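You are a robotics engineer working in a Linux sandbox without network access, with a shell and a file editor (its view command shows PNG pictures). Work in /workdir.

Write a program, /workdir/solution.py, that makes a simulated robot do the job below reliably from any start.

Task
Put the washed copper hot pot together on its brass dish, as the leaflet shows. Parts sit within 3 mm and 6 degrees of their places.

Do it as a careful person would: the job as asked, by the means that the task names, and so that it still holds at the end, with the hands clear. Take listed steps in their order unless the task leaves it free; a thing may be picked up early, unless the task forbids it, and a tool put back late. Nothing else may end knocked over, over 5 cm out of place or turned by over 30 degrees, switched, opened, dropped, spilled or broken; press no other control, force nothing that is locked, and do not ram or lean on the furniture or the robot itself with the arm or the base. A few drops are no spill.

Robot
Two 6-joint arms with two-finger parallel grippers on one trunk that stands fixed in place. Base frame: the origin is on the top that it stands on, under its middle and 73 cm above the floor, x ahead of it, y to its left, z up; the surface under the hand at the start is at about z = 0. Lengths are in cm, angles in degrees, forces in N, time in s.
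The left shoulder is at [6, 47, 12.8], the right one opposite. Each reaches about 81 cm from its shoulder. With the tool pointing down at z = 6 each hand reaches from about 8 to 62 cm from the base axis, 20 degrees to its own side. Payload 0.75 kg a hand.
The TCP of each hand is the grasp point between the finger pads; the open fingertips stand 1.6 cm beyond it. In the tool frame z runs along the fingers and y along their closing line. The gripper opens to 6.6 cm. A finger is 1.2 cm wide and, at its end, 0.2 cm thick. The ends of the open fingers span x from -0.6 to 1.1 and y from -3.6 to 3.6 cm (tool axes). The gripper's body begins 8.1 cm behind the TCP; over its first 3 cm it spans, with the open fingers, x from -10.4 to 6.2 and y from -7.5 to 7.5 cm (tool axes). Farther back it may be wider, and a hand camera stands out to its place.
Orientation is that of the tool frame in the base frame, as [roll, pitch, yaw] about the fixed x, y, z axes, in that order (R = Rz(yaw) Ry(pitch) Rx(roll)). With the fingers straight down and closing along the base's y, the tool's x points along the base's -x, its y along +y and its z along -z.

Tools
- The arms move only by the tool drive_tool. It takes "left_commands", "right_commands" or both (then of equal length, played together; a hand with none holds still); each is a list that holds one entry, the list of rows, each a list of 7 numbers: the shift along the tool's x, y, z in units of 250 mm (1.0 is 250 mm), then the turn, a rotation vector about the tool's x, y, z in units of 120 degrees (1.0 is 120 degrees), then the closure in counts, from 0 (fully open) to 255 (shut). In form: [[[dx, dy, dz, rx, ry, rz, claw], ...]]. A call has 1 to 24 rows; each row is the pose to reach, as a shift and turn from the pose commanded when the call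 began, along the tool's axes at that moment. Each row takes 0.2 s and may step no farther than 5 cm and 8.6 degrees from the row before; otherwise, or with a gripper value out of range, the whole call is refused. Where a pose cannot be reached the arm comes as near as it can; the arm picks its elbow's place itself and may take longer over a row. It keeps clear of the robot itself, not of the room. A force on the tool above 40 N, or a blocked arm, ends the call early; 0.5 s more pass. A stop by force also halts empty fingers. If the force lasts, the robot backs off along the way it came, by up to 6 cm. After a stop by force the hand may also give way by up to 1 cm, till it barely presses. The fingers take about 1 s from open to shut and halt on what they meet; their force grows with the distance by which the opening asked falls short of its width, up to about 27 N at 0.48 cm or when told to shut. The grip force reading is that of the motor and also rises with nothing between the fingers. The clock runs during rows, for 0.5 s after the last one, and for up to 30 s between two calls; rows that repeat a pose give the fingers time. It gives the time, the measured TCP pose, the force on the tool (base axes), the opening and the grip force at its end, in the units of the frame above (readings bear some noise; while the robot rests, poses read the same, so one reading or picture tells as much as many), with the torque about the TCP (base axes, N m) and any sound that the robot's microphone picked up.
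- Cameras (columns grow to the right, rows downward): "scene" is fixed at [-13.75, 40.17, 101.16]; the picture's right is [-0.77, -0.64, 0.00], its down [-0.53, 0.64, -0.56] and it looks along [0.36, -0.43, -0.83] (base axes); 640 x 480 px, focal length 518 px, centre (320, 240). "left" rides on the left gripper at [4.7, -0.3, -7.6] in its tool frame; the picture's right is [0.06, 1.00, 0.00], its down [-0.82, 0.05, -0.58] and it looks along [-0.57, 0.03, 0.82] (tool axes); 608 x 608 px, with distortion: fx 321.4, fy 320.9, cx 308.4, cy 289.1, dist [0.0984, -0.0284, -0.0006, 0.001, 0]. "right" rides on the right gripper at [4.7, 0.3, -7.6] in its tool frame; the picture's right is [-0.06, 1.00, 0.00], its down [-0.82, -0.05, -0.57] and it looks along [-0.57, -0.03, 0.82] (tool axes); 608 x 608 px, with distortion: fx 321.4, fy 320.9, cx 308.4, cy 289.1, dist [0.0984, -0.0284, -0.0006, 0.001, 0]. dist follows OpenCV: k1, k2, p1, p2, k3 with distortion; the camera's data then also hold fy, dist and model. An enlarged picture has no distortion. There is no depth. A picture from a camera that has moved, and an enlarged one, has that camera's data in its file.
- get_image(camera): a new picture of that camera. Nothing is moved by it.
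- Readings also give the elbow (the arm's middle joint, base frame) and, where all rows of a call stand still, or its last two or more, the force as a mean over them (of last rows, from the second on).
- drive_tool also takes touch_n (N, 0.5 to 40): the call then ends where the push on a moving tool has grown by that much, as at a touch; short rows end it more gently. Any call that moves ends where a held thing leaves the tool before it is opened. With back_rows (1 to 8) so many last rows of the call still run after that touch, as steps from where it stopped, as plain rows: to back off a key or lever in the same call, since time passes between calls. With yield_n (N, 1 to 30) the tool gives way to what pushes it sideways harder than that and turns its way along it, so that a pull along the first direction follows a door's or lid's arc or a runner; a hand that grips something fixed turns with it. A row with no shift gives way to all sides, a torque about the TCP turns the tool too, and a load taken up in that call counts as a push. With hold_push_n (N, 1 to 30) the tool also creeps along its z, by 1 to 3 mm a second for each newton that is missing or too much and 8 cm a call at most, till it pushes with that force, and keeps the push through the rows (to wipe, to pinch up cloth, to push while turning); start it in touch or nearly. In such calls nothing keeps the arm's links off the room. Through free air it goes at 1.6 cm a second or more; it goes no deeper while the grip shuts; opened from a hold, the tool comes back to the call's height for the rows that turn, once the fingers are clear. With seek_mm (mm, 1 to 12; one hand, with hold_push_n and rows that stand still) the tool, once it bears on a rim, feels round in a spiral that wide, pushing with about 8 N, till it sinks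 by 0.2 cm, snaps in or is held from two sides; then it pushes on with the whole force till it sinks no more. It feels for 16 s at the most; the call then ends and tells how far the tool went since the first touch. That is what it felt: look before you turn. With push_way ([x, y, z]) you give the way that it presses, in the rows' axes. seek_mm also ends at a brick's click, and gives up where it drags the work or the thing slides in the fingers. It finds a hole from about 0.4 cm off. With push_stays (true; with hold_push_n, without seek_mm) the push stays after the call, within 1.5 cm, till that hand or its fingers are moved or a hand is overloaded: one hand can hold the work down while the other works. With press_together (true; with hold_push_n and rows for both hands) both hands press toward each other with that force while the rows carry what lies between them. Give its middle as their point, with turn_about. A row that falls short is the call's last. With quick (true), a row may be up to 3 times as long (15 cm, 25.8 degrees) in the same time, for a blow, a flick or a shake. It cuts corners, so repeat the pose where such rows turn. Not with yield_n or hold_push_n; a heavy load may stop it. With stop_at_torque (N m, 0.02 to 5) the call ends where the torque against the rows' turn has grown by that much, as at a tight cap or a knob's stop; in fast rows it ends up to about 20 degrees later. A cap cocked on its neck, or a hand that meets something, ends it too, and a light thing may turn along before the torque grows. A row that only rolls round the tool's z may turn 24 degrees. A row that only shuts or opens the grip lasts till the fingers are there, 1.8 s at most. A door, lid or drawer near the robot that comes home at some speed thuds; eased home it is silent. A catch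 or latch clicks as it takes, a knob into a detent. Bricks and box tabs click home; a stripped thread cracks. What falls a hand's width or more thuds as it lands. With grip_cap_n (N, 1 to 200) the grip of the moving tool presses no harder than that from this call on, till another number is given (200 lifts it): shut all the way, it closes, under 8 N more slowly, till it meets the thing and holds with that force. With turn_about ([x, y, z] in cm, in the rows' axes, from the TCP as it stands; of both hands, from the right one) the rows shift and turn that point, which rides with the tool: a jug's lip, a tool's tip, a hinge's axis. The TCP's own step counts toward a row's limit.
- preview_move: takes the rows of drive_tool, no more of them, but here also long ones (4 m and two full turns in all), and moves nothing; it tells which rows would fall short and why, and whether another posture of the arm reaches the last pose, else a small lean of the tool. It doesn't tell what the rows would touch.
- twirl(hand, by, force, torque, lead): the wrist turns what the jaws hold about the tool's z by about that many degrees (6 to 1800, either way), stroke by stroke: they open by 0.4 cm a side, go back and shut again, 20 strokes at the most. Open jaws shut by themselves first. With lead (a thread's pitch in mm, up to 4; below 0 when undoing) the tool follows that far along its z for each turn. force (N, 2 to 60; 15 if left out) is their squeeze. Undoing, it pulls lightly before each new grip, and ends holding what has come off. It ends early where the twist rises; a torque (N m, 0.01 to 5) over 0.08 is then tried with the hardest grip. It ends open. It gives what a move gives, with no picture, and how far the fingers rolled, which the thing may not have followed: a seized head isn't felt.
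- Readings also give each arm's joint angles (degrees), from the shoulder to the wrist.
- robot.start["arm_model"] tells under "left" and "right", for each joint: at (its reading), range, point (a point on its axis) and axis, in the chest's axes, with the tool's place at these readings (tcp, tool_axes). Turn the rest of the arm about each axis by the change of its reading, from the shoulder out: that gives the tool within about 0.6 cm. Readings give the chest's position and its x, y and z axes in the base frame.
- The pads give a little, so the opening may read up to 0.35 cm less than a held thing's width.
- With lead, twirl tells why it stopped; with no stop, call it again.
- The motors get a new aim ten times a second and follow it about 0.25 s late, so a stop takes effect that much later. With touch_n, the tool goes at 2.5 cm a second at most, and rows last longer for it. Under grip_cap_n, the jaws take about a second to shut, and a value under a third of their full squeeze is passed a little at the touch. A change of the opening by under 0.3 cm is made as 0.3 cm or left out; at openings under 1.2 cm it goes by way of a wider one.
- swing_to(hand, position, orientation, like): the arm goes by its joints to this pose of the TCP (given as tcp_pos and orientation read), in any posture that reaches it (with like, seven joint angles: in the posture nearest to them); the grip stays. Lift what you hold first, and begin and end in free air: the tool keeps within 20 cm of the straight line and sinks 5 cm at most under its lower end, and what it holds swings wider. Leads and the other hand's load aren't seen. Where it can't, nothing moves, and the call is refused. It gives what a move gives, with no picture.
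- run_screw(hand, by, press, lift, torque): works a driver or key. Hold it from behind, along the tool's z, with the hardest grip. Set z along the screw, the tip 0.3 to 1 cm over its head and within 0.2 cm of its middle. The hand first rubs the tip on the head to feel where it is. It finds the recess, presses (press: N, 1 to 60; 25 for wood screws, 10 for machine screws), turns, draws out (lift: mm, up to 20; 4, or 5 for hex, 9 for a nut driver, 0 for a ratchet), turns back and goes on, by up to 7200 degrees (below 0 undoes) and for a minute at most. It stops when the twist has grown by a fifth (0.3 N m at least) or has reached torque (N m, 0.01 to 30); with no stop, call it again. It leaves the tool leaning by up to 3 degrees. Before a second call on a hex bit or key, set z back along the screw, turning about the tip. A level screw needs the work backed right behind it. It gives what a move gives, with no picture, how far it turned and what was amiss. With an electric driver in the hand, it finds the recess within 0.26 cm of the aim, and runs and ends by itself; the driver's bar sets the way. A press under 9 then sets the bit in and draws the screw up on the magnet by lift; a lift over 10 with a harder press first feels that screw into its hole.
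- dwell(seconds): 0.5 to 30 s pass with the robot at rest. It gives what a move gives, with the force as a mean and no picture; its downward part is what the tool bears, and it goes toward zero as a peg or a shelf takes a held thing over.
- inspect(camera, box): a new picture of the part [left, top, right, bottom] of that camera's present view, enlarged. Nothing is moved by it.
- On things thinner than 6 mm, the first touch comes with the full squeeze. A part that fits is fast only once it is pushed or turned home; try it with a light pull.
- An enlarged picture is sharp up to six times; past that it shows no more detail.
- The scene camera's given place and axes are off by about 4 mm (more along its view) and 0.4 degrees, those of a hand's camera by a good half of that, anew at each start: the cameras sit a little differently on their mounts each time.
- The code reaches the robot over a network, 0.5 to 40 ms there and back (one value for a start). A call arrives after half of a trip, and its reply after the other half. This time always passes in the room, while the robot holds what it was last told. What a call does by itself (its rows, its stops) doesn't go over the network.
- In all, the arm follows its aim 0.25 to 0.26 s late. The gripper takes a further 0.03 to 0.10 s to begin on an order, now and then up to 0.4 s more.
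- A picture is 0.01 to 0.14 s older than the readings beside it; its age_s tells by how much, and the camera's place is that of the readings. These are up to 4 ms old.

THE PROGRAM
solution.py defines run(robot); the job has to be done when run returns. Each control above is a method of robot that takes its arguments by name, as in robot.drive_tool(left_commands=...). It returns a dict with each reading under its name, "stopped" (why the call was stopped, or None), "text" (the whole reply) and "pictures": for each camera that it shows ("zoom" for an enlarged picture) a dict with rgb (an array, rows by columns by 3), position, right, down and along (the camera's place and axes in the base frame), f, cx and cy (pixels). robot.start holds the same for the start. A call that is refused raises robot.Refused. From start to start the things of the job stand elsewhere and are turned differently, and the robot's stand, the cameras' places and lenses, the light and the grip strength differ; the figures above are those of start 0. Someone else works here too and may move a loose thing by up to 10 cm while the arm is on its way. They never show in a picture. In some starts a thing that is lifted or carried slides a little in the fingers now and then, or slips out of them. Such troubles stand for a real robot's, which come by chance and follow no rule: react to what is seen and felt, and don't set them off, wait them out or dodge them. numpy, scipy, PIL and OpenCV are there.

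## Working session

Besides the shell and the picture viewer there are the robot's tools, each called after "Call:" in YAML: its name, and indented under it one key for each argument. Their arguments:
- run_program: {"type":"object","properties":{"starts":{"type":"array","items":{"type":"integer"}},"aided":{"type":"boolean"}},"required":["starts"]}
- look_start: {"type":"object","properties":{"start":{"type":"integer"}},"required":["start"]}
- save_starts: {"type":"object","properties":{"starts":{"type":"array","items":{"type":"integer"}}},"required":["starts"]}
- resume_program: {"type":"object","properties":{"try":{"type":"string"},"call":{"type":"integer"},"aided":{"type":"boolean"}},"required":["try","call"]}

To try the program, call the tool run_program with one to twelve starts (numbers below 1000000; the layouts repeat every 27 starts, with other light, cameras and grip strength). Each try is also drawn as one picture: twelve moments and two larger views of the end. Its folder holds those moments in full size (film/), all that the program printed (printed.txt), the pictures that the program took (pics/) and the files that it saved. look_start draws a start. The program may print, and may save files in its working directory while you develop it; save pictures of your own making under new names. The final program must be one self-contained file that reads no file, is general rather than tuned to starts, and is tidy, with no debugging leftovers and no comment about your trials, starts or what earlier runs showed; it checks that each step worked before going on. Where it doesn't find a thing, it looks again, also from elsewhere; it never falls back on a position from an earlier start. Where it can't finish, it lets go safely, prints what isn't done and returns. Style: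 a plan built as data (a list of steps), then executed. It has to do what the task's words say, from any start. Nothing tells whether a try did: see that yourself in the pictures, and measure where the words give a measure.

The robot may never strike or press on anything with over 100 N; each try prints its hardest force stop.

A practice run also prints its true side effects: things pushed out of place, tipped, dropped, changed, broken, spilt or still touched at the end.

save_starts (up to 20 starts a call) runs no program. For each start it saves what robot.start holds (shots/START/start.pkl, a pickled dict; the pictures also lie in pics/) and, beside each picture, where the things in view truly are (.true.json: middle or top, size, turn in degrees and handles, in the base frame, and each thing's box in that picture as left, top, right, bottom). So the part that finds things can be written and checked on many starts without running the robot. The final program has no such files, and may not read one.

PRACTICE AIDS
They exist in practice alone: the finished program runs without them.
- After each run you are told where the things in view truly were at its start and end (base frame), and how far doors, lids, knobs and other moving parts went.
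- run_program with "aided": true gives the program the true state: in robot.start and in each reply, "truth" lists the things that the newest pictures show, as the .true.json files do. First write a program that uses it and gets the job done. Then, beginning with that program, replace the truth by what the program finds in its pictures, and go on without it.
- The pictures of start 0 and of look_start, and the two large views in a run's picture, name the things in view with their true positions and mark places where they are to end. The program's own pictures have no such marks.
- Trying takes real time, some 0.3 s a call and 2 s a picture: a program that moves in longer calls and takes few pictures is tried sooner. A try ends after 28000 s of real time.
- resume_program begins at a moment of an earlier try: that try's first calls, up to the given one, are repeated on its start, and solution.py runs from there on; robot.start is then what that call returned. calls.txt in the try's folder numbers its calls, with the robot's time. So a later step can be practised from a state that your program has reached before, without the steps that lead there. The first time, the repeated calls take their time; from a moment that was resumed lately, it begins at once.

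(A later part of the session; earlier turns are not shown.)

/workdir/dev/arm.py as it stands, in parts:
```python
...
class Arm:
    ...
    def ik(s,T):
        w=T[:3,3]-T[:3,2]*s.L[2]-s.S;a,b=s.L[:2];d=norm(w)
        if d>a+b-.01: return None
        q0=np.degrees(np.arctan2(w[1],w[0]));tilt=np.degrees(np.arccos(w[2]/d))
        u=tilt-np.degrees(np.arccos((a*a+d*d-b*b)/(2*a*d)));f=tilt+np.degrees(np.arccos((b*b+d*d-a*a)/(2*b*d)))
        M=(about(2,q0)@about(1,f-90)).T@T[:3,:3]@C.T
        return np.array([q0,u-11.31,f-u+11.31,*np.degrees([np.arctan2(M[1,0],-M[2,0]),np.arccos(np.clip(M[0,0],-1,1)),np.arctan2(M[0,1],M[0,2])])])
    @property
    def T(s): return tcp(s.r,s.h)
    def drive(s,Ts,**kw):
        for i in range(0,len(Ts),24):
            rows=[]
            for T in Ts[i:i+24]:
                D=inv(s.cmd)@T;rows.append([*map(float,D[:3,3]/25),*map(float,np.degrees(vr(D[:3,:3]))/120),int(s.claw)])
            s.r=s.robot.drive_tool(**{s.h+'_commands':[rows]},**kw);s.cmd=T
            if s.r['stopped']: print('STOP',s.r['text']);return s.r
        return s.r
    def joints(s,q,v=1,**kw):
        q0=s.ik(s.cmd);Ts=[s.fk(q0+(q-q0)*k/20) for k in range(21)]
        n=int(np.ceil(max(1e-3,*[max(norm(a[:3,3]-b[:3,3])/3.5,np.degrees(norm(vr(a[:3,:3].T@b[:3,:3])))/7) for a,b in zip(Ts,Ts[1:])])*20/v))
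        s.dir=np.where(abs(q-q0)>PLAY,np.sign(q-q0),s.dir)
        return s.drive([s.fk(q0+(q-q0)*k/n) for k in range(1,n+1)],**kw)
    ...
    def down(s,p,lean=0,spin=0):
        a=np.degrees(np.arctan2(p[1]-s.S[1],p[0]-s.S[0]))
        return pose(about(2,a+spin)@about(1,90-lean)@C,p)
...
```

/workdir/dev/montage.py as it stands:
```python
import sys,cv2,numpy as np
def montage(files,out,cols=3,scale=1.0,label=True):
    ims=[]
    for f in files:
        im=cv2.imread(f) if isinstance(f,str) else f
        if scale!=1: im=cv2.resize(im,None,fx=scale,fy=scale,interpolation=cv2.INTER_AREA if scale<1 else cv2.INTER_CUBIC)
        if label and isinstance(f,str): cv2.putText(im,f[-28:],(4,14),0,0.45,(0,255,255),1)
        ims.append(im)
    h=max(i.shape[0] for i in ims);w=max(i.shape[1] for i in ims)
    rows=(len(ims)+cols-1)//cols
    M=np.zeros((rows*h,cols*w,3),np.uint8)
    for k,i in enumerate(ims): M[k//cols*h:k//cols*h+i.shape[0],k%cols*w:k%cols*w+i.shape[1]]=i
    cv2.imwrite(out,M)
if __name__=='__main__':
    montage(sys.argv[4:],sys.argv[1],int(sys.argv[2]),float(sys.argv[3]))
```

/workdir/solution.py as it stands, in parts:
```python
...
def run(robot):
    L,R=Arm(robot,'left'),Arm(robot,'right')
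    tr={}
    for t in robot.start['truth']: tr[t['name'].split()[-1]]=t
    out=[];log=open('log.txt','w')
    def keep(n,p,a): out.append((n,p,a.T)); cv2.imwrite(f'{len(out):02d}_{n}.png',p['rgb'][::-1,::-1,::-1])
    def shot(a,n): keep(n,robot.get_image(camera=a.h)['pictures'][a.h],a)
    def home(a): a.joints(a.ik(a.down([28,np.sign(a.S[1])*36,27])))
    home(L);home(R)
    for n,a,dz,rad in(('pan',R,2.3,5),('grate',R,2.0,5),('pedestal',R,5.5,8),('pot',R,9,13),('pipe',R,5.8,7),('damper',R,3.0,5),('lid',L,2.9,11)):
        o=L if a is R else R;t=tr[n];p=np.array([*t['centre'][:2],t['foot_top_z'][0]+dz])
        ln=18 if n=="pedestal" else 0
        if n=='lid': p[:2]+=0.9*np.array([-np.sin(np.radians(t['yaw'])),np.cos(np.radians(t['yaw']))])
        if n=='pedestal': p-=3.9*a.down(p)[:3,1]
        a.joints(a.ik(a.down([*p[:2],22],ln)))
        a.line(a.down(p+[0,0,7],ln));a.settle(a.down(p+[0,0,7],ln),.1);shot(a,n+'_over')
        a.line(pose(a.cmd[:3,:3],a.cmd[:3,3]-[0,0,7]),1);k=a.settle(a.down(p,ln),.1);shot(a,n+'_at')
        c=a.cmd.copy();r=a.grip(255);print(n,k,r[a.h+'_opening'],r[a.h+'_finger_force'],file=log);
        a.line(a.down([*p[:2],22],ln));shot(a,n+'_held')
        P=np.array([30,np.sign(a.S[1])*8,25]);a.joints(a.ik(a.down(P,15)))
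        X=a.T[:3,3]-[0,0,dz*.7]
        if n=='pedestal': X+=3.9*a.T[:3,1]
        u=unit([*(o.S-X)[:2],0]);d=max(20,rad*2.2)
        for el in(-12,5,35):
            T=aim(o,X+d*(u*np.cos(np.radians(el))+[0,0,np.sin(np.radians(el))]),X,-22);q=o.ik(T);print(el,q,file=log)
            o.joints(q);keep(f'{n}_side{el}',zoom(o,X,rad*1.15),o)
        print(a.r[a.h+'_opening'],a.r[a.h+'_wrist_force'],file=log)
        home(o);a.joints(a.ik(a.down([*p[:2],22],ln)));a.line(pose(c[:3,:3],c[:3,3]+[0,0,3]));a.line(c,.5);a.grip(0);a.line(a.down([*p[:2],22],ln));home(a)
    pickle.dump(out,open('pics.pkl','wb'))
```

View /workdir/dev/m1.png

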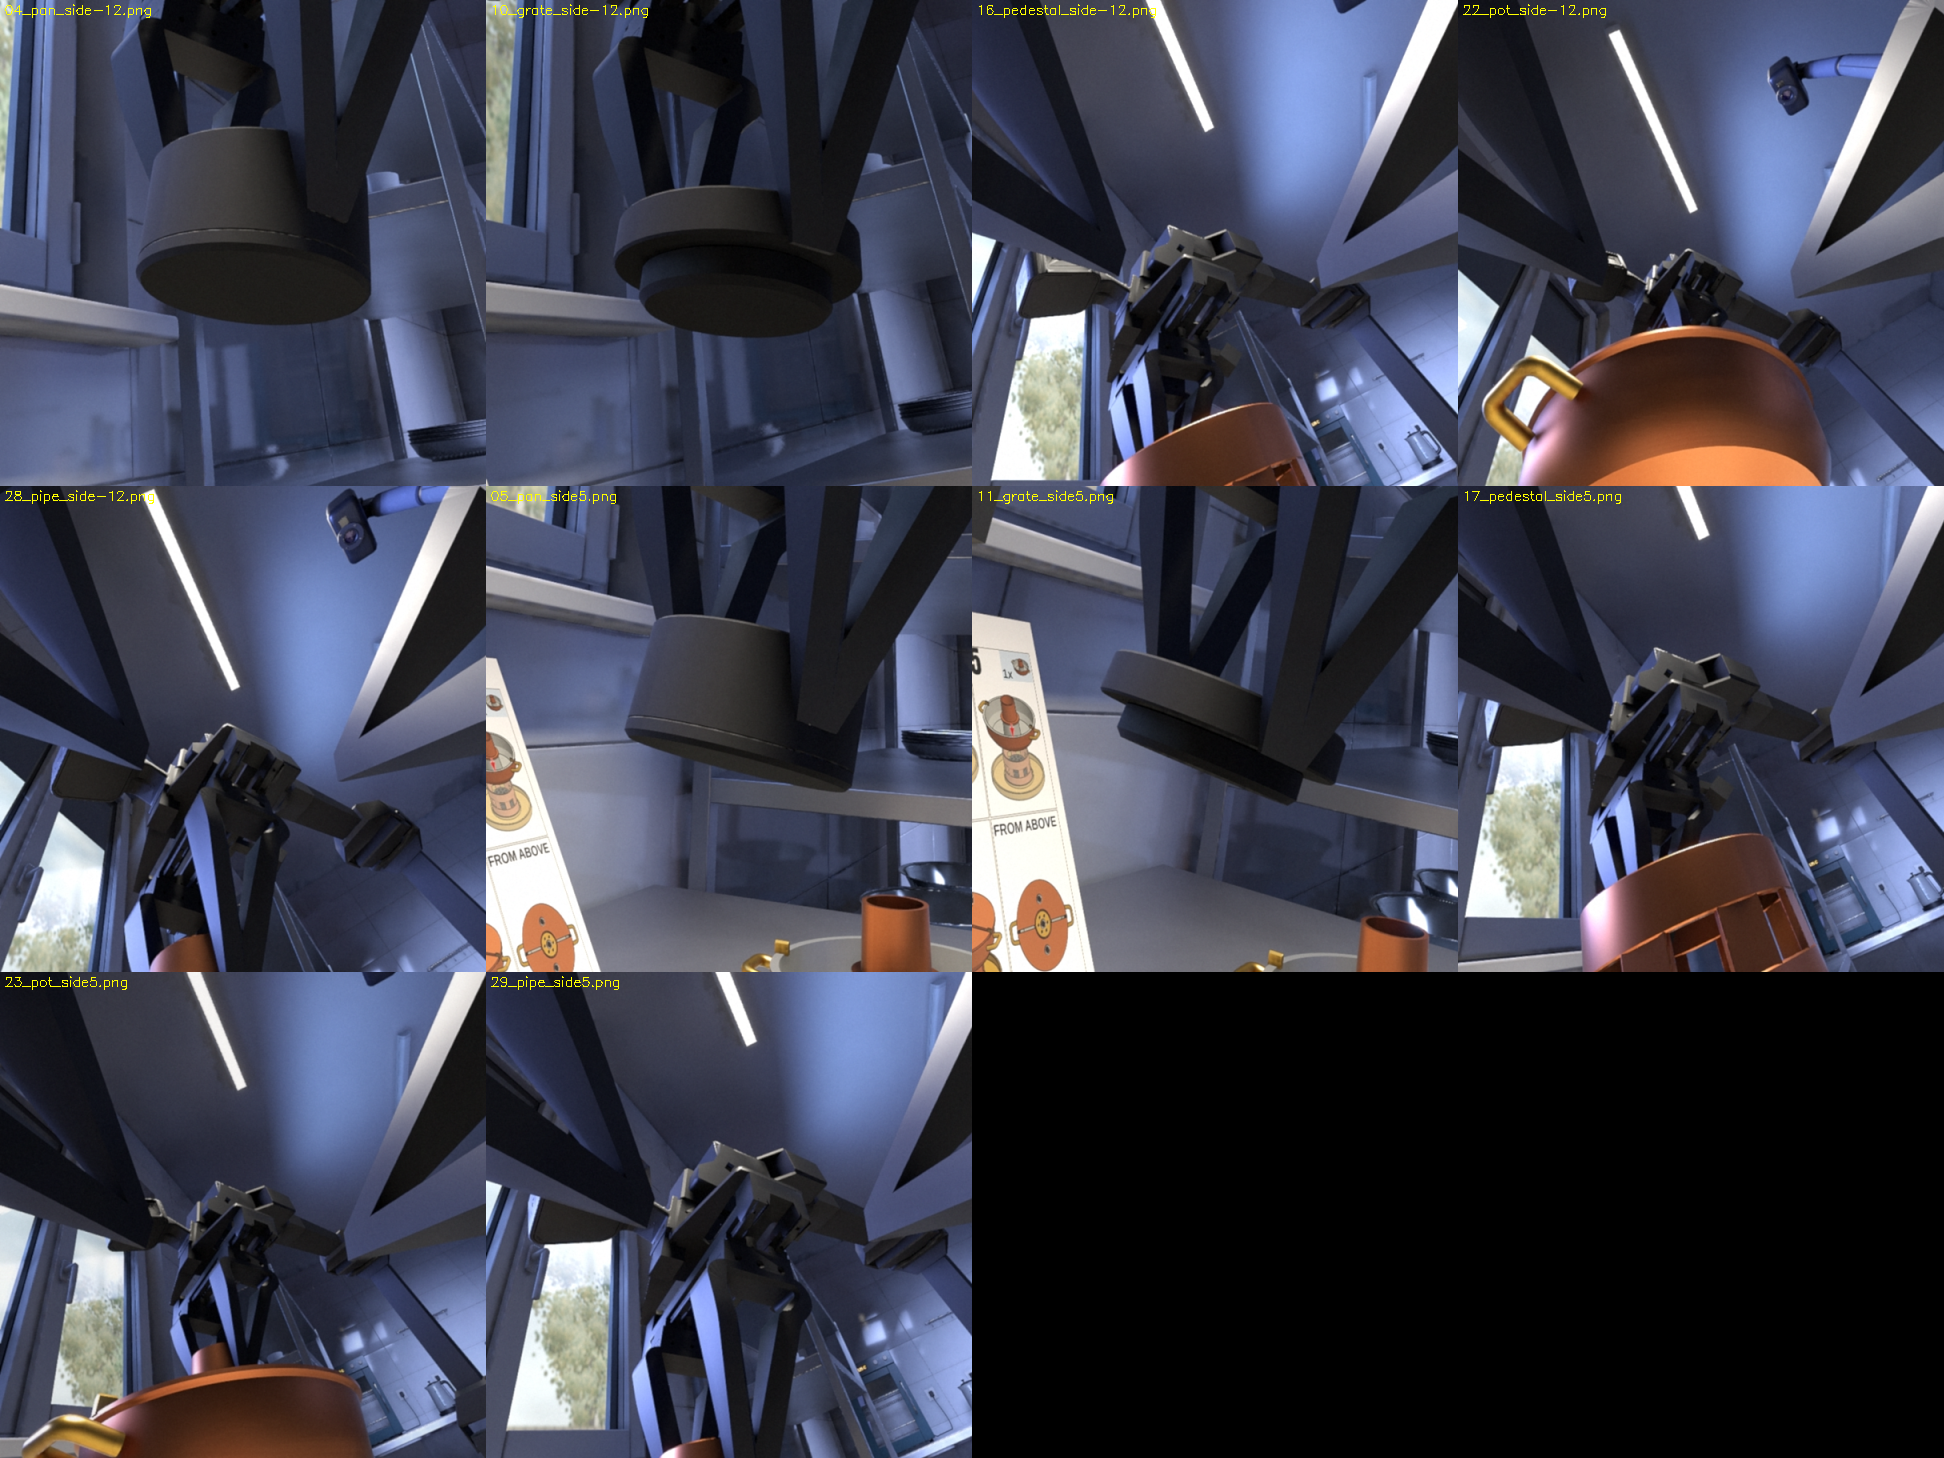

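```bash
cd /workdir/runs/007_start0; python3 ../../dev/montage.py ../../dev/m1.png 6 0.55 *_over.png *_at.png *_held.png; cd /workdir; python3 - <<'E'
import re
s=open('dev/arm.py').read()
s=s.replace("        return np.array([q0,u-11.31,f-u+11.31,*np.degrees([np.arctan2(M[1,0],-M[2,0]),np.arccos(np.clip(M[0,0],-1,1)),np.arctan2(M[0,1],M[0,2])])])",
"""        g=1 if M[2,0]<=0 else -1
        return np.array([q0,u-11.31,f-u+11.31,*np.degrees([np.arctan2(g*M[1,0],-g*M[2,0]),g*np.arccos(np.clip(M[0,0],-1,1)),np.arctan2(g*M[0,1],g*M[0,2])])])""")
open('dev/arm.py','w').write(s)
s=open('solution.py').read()
s=s.replace("(('pan',R,2.3,5),('grate',R,2.0,5),('pedestal',R,5.5,8),('pot',R,9,13),('pipe',R,5.8,7),('damper',R,3.0,5),('lid',L,2.9,11))","(('pan',R,2.3,5),('grate',R,2.0,5),('pedestal',R,5.5,8),('pot',R,9,13),('pipe',R,5.8,7),('damper',R,3.0,5),('lid',L,2.9,11))[2:]")
s=s.replace("for el in(-12,5,35)","for el in(-22,-8,35)").replace("P=np.array([30,np.sign(a.S[1])*8,25]);a.joints(a.ik(a.down(P,15)))","P=np.array([30,np.sign(a.S[1])*12,29]);a.joints(a.ik(a.down(P,ln)))")
s=s.replace("o.joints(q);keep","o.joints(q);print((o.T[:3,3]-T[:3,3]),file=log);keep")
s=s.replace("    pickle.dump(out","        pickle.dump(out")
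open('solution.py','w').write(s)
E
```

```text
(no output)
```

View /workdir/dev/m1.png

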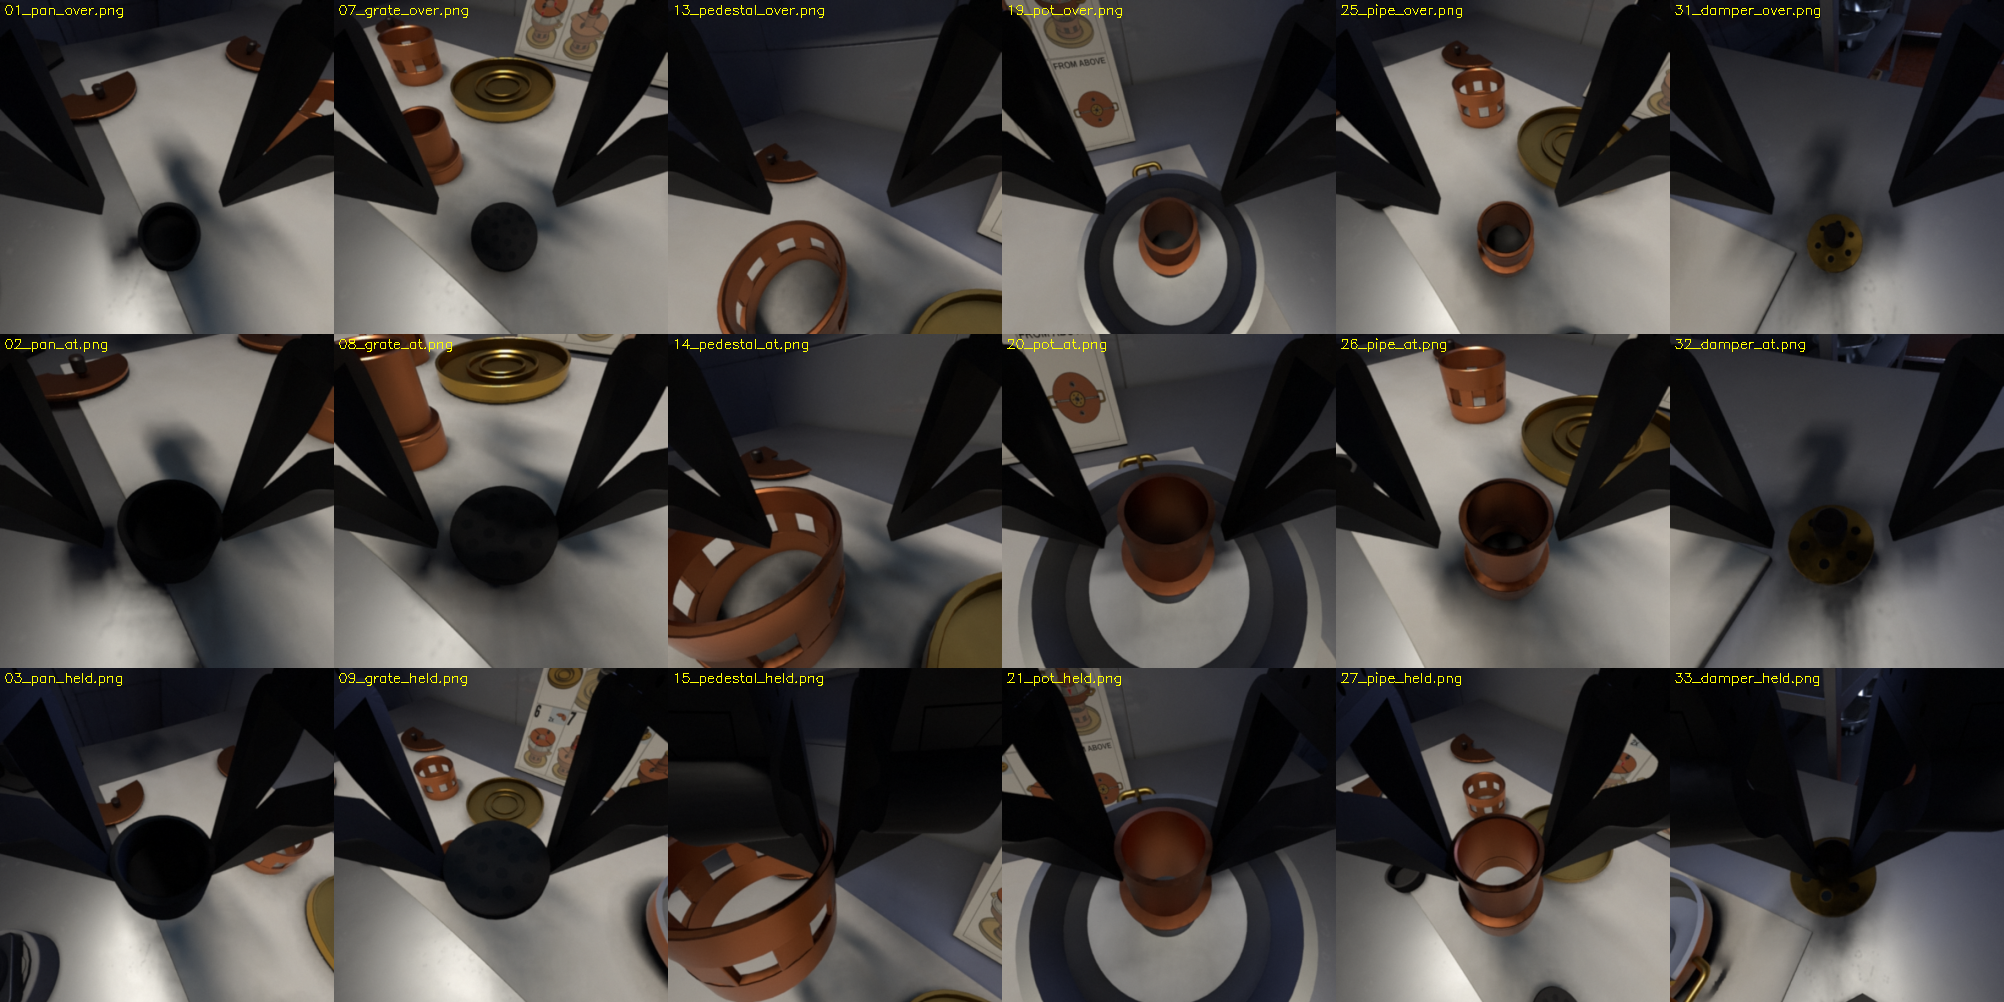

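Call:
run_program:
  starts: [0]
  aided: true

```text
start 0: the program crashed; ended at 91 s after 68 calls; force stops 0; side effects: pot pipe is still touched; picture: runs/008_start0/film.png
truly, at the start (base frame, cm): brass dish middle [43.1, -15.2, 1.7], turned -90.0 degrees; ash pan middle [19.3, -2.8, 2.1], turned -56.0 degrees; charcoal grate middle [23.2, -29.6, 1.6], turned -54.0 degrees; copper pedestal middle [39.0, 0.8, 3.8], turned -48.0 degrees; copper pot middle [36.6, -50.9, 5.8], turned 1.0 degrees; half lid middle [49.8, 22.4, 2.3], turned 83.0 degrees; half lid middle [19.3, 22.4, 2.3], turned -163.0 degrees; chimney pipe middle [25.6, -18.6, 4.1], turned 153.0 degrees; damper middle [15.8, -62.5, 1.6], turned 100.0 degrees; white prep board middle [35.5, -14.1, 0.4], turned -89.0 degrees
truly, at the end (base frame, cm): brass dish middle [43.1, -15.2, 1.7], turned -90.0 degrees; ash pan middle [19.3, -2.8, 2.1], turned -56.0 degrees; charcoal grate middle [23.2, -29.6, 1.6], turned -54.0 degrees; copper pedestal middle [39.4, 1.9, 3.8], turned -59.0 degrees; copper pot middle [36.7, -50.9, 5.8], turned 1.0 degrees; half lid middle [49.8, 22.4, 2.3], turned 83.0 degrees; half lid middle [19.3, 22.4, 2.3], turned -163.0 degrees; chimney pipe middle [29.5, -12.0, 26.5], turned 154.0 degrees; damper middle [15.8, -62.5, 1.6], turned 100.0 degrees; white prep board middle [35.5, -14.1, 0.4], turned -89.0 degrees; hot pot leaflet middle [67.1, -29.2, 13.3], turned -89.0 degrees
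Traceback (most recent call last):
  File "solution.py", line 29, in run
    o.joints(q);print((o.T[:3,3]-T[:3,3]),file=log);keep(f'{n}_side{el}',zoom(o,X,rad*1.15),o)
                                                                         ~~~~^^^^^^^^^^^^^^
  File "/workdir/dev/arm.py", line 75, in zoom
    return arm.robot.inspect(camera=arm.h,box=[float(np.clip(b,0,608)) for b in(uv[0]-hw,uv[1]-hw,uv[0]+hw,uv[1]+hw)])['pictures']['zoom']
           ~~~~~~~~~~~~~~~~~^^^^^^^^^^^^^^^^^^^^^^^^^^^^^^^^^^^^^^^^^^^^^^^^^^^^^^^^^^^^^^^^^^^^^^^^^^^^^^^^^^^^^^^^^^
Refused: the box must be [left, top, right, bottom]
```

```bash
cd /workdir/runs/008_start0; cat log.txt; tail -12 calls.txt
```

```text
pedestal 2 0.4 26.9
-22 [-69.34   5.11 133.67   0.28 -57.61   3.19]
[ 0.38 -0.22 -0.14]
-8 [-69.34  -6.15 128.14   0.54 -26.83   2.93]
[ 0.05 -0.01 -1.56]
35 [-69.41   6.75  70.93  -0.12  60.49   3.6 ]
[ 0.15  0.22 -0.67]
0.4 [8.3, 10.5, 5.1]
pot 2 4.59 26.9
-22 [-67.77  10.44 144.74   0.3  -74.01   3.25]
[ 0.42 -0.08 -0.01]
-8 [-67.76 -10.48 141.24   0.52 -35.59   2.99]
[ 0.14  0.12 -1.17]
35 [-67.87   0.68  73.6   -0.13  63.88   3.61]
[  0.34  -0.12 -11.02]
4.59 [-10.0, -13.4, -16.0]
pipe 0 4.43 27.5
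-22 [-67.91   9.85 125.79   0.26 -54.48   3.2 ]
[ 15.56   5.42 -13.04]
-8 [-67.91  -0.19 120.51   0.5  -25.16   2.95]
[ 16.25   4.78 -14.64]
35 [-67.97  15.06  58.72  -0.1   64.38   3.57]
[ 16.73   6.39 -21.23]
56 79.1 s get_image
57 81.0 s drive_tool
58 81.1 s get_image
59 82.8 s drive_tool
60 84.9 s drive_tool
61 84.9 s get_image
62 86.3 s drive_tool
63 88.8 s drive_tool
64 88.8 s inspect
65 90.0 s drive_tool
66 90.0 s inspect
67 91.5 s drive_tool
```

View /workdir/runs/008_start0/film.png

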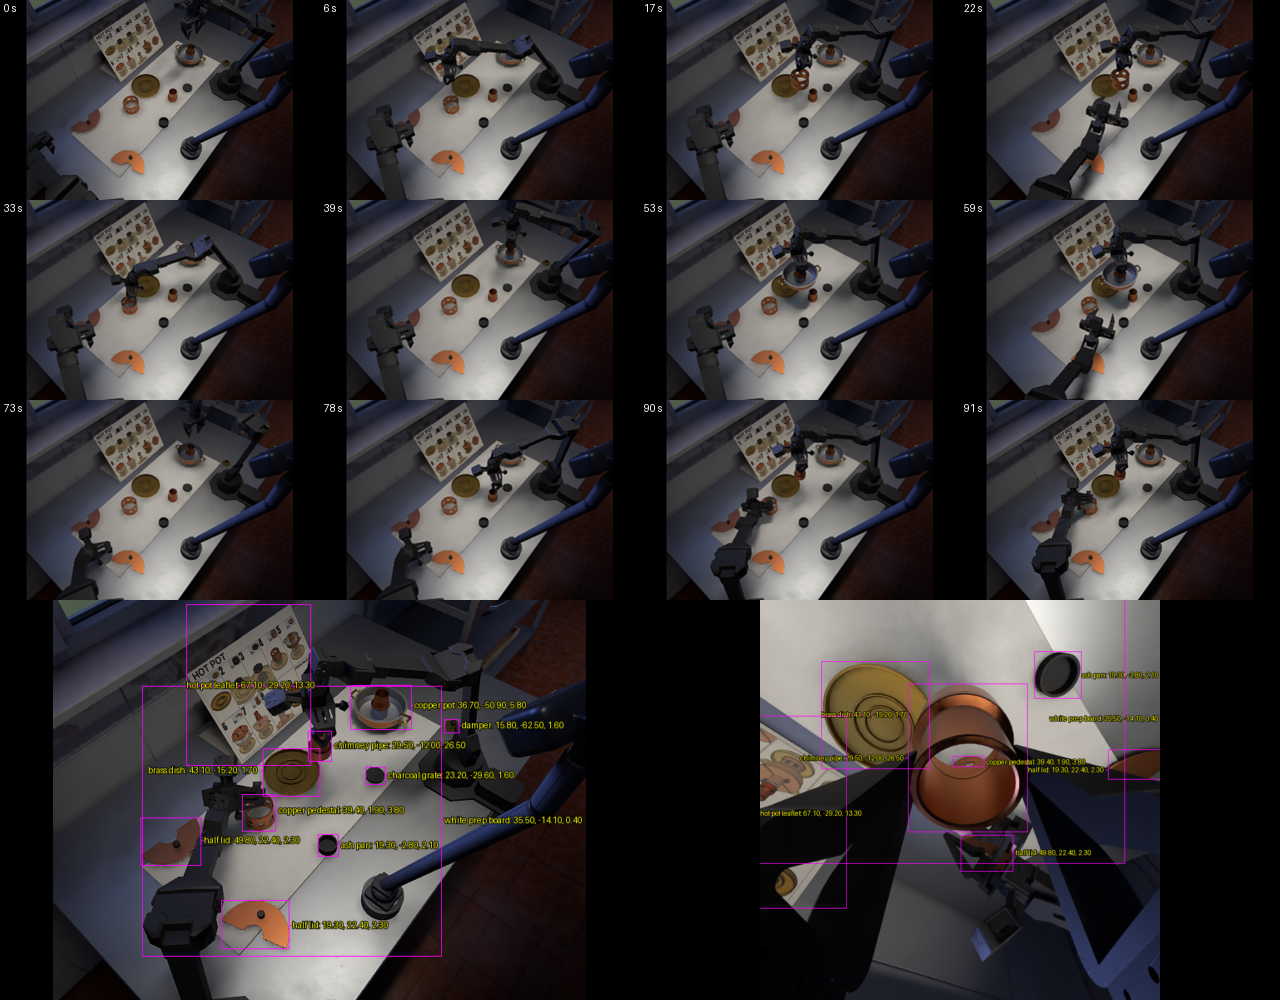

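```bash
cd /workdir; python3 - <<'E'
s=open('dev/arm.py').read()
s=s.replace("            if s.r['stopped']:","""            if norm(s.T[:3,3]-T[:3,3])>2.5 or not s.r['text'].startswith('clock'):
                print('NOTE',norm(s.T[:3,3]-T[:3,3]),[l for l in s.r['text'].split('\\n') if not l.startswith(('left_','right_','chest','clock'))],s.r['stopped']);s.cmd=s.T
            if s.r['stopped']:""")
open('dev/arm.py','w').write(s)
s=open('solution.py').read()
s=s.replace("[2:]","[3:]")
open('solution.py','w').write(s)
E
```

```text
(no output)
```

Call:
run_program:
  starts: [0]
  aided: true

```text
start 0: the program ran to its end; ended at 155 s after 105 calls; force stops 0; side effects: none; picture: runs/009_start0/film.png
truly, at the start (base frame, cm): brass dish middle [43.1, -15.2, 1.7], turned -90.0 degrees; ash pan middle [19.3, -2.8, 2.1], turned -56.0 degrees; charcoal grate middle [23.2, -29.6, 1.6], turned -54.0 degrees; copper pedestal middle [39.0, 0.8, 3.8], turned -48.0 degrees; copper pot middle [36.6, -50.9, 5.8], turned 1.0 degrees; half lid middle [49.8, 22.4, 2.3], turned 83.0 degrees; half lid middle [19.3, 22.4, 2.3], turned -163.0 degrees; chimney pipe middle [25.6, -18.6, 4.1], turned 153.0 degrees; damper middle [15.8, -62.5, 1.6], turned 100.0 degrees; white prep board middle [35.5, -14.1, 0.4], turned -89.0 degrees
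truly, at the end (base frame, cm): brass dish middle [43.1, -15.2, 1.7], turned -90.0 degrees; ash pan middle [19.3, -2.8, 2.1], turned -56.0 degrees; charcoal grate middle [23.2, -29.6, 1.6], turned -54.0 degrees; copper pedestal middle [39.0, 0.8, 3.8], turned -48.0 degrees; copper pot middle [36.6, -50.6, 5.8], turned 1.0 degrees; half lid middle [49.8, 22.4, 2.3], turned 83.0 degrees; half lid middle [19.3, 22.5, 2.3], turned -163.0 degrees; chimney pipe middle [25.4, -18.3, 4.1], turned 153.0 degrees; damper middle [14.3, -63.3, 1.6], turned 101.0 degrees; white prep board middle [35.5, -14.1, 0.4], turned -89.0 degrees; hot pot leaflet middle [67.1, -29.2, 13.3], turned -89.0 degrees
NOTE 13.622366413551376 ["left hand out of reach, approached as far as the arm can: row 12 (row 12: the arm can't take that pose from this posture; short by 1.2 cm and 3.0 degrees)", "left joints allow a turn about the tool's z of: [290.0, -230.0]"] None
```

```bash
cd /workdir/runs/009_start0; cat log.txt | grep -v '^\[' | tr '\n' ';'; python3 ../../dev/montage.py ../../dev/m1.png 5 0.66 ../008_start0/*ped*side*.png *side*.png
```

```text
pot 1 4.59 26.8;-22 [-67.63  10.19 144.66   0.3  -73.69   3.25];-8 [-67.62 -10.62 141.07   0.53 -35.29   2.99];35 [-67.74   0.81  73.21  -0.13  64.15   3.61];4.59 [-9.2, -12.8, -16.4];pipe 2 4.43 26.7;-22 [-67.61  10.2  125.17   0.26 -54.21   3.2 ];-8 [-67.61   0.25 119.9    0.5  -24.99   2.96];35 [-67.67  15.75  57.63  -0.1   64.77   3.57];4.43 [-7.3, -11.4, -10.1];damper 1 1.67 27.0;-22 [-67.74   7.09 124.66   0.27 -50.59   3.18];-8 [-67.74  -2.   118.41   0.59 -21.25   2.86];35 [-67.8   16.81  52.14  -0.1   69.21   3.56];1.67 [-8.6, -12.0, -10.1];lid 1 1.71 27.5;-22 [ 67.88   3.62 133.98  -0.03 -56.49  -3.52];-8 [ 67.88  -8.78 127.5   -0.06 -23.62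  -3.48];35 [67.88 10.32 57.25  0.02 70.53 -3.55];1.71 [-7.8, 11.5, -10.1];
```

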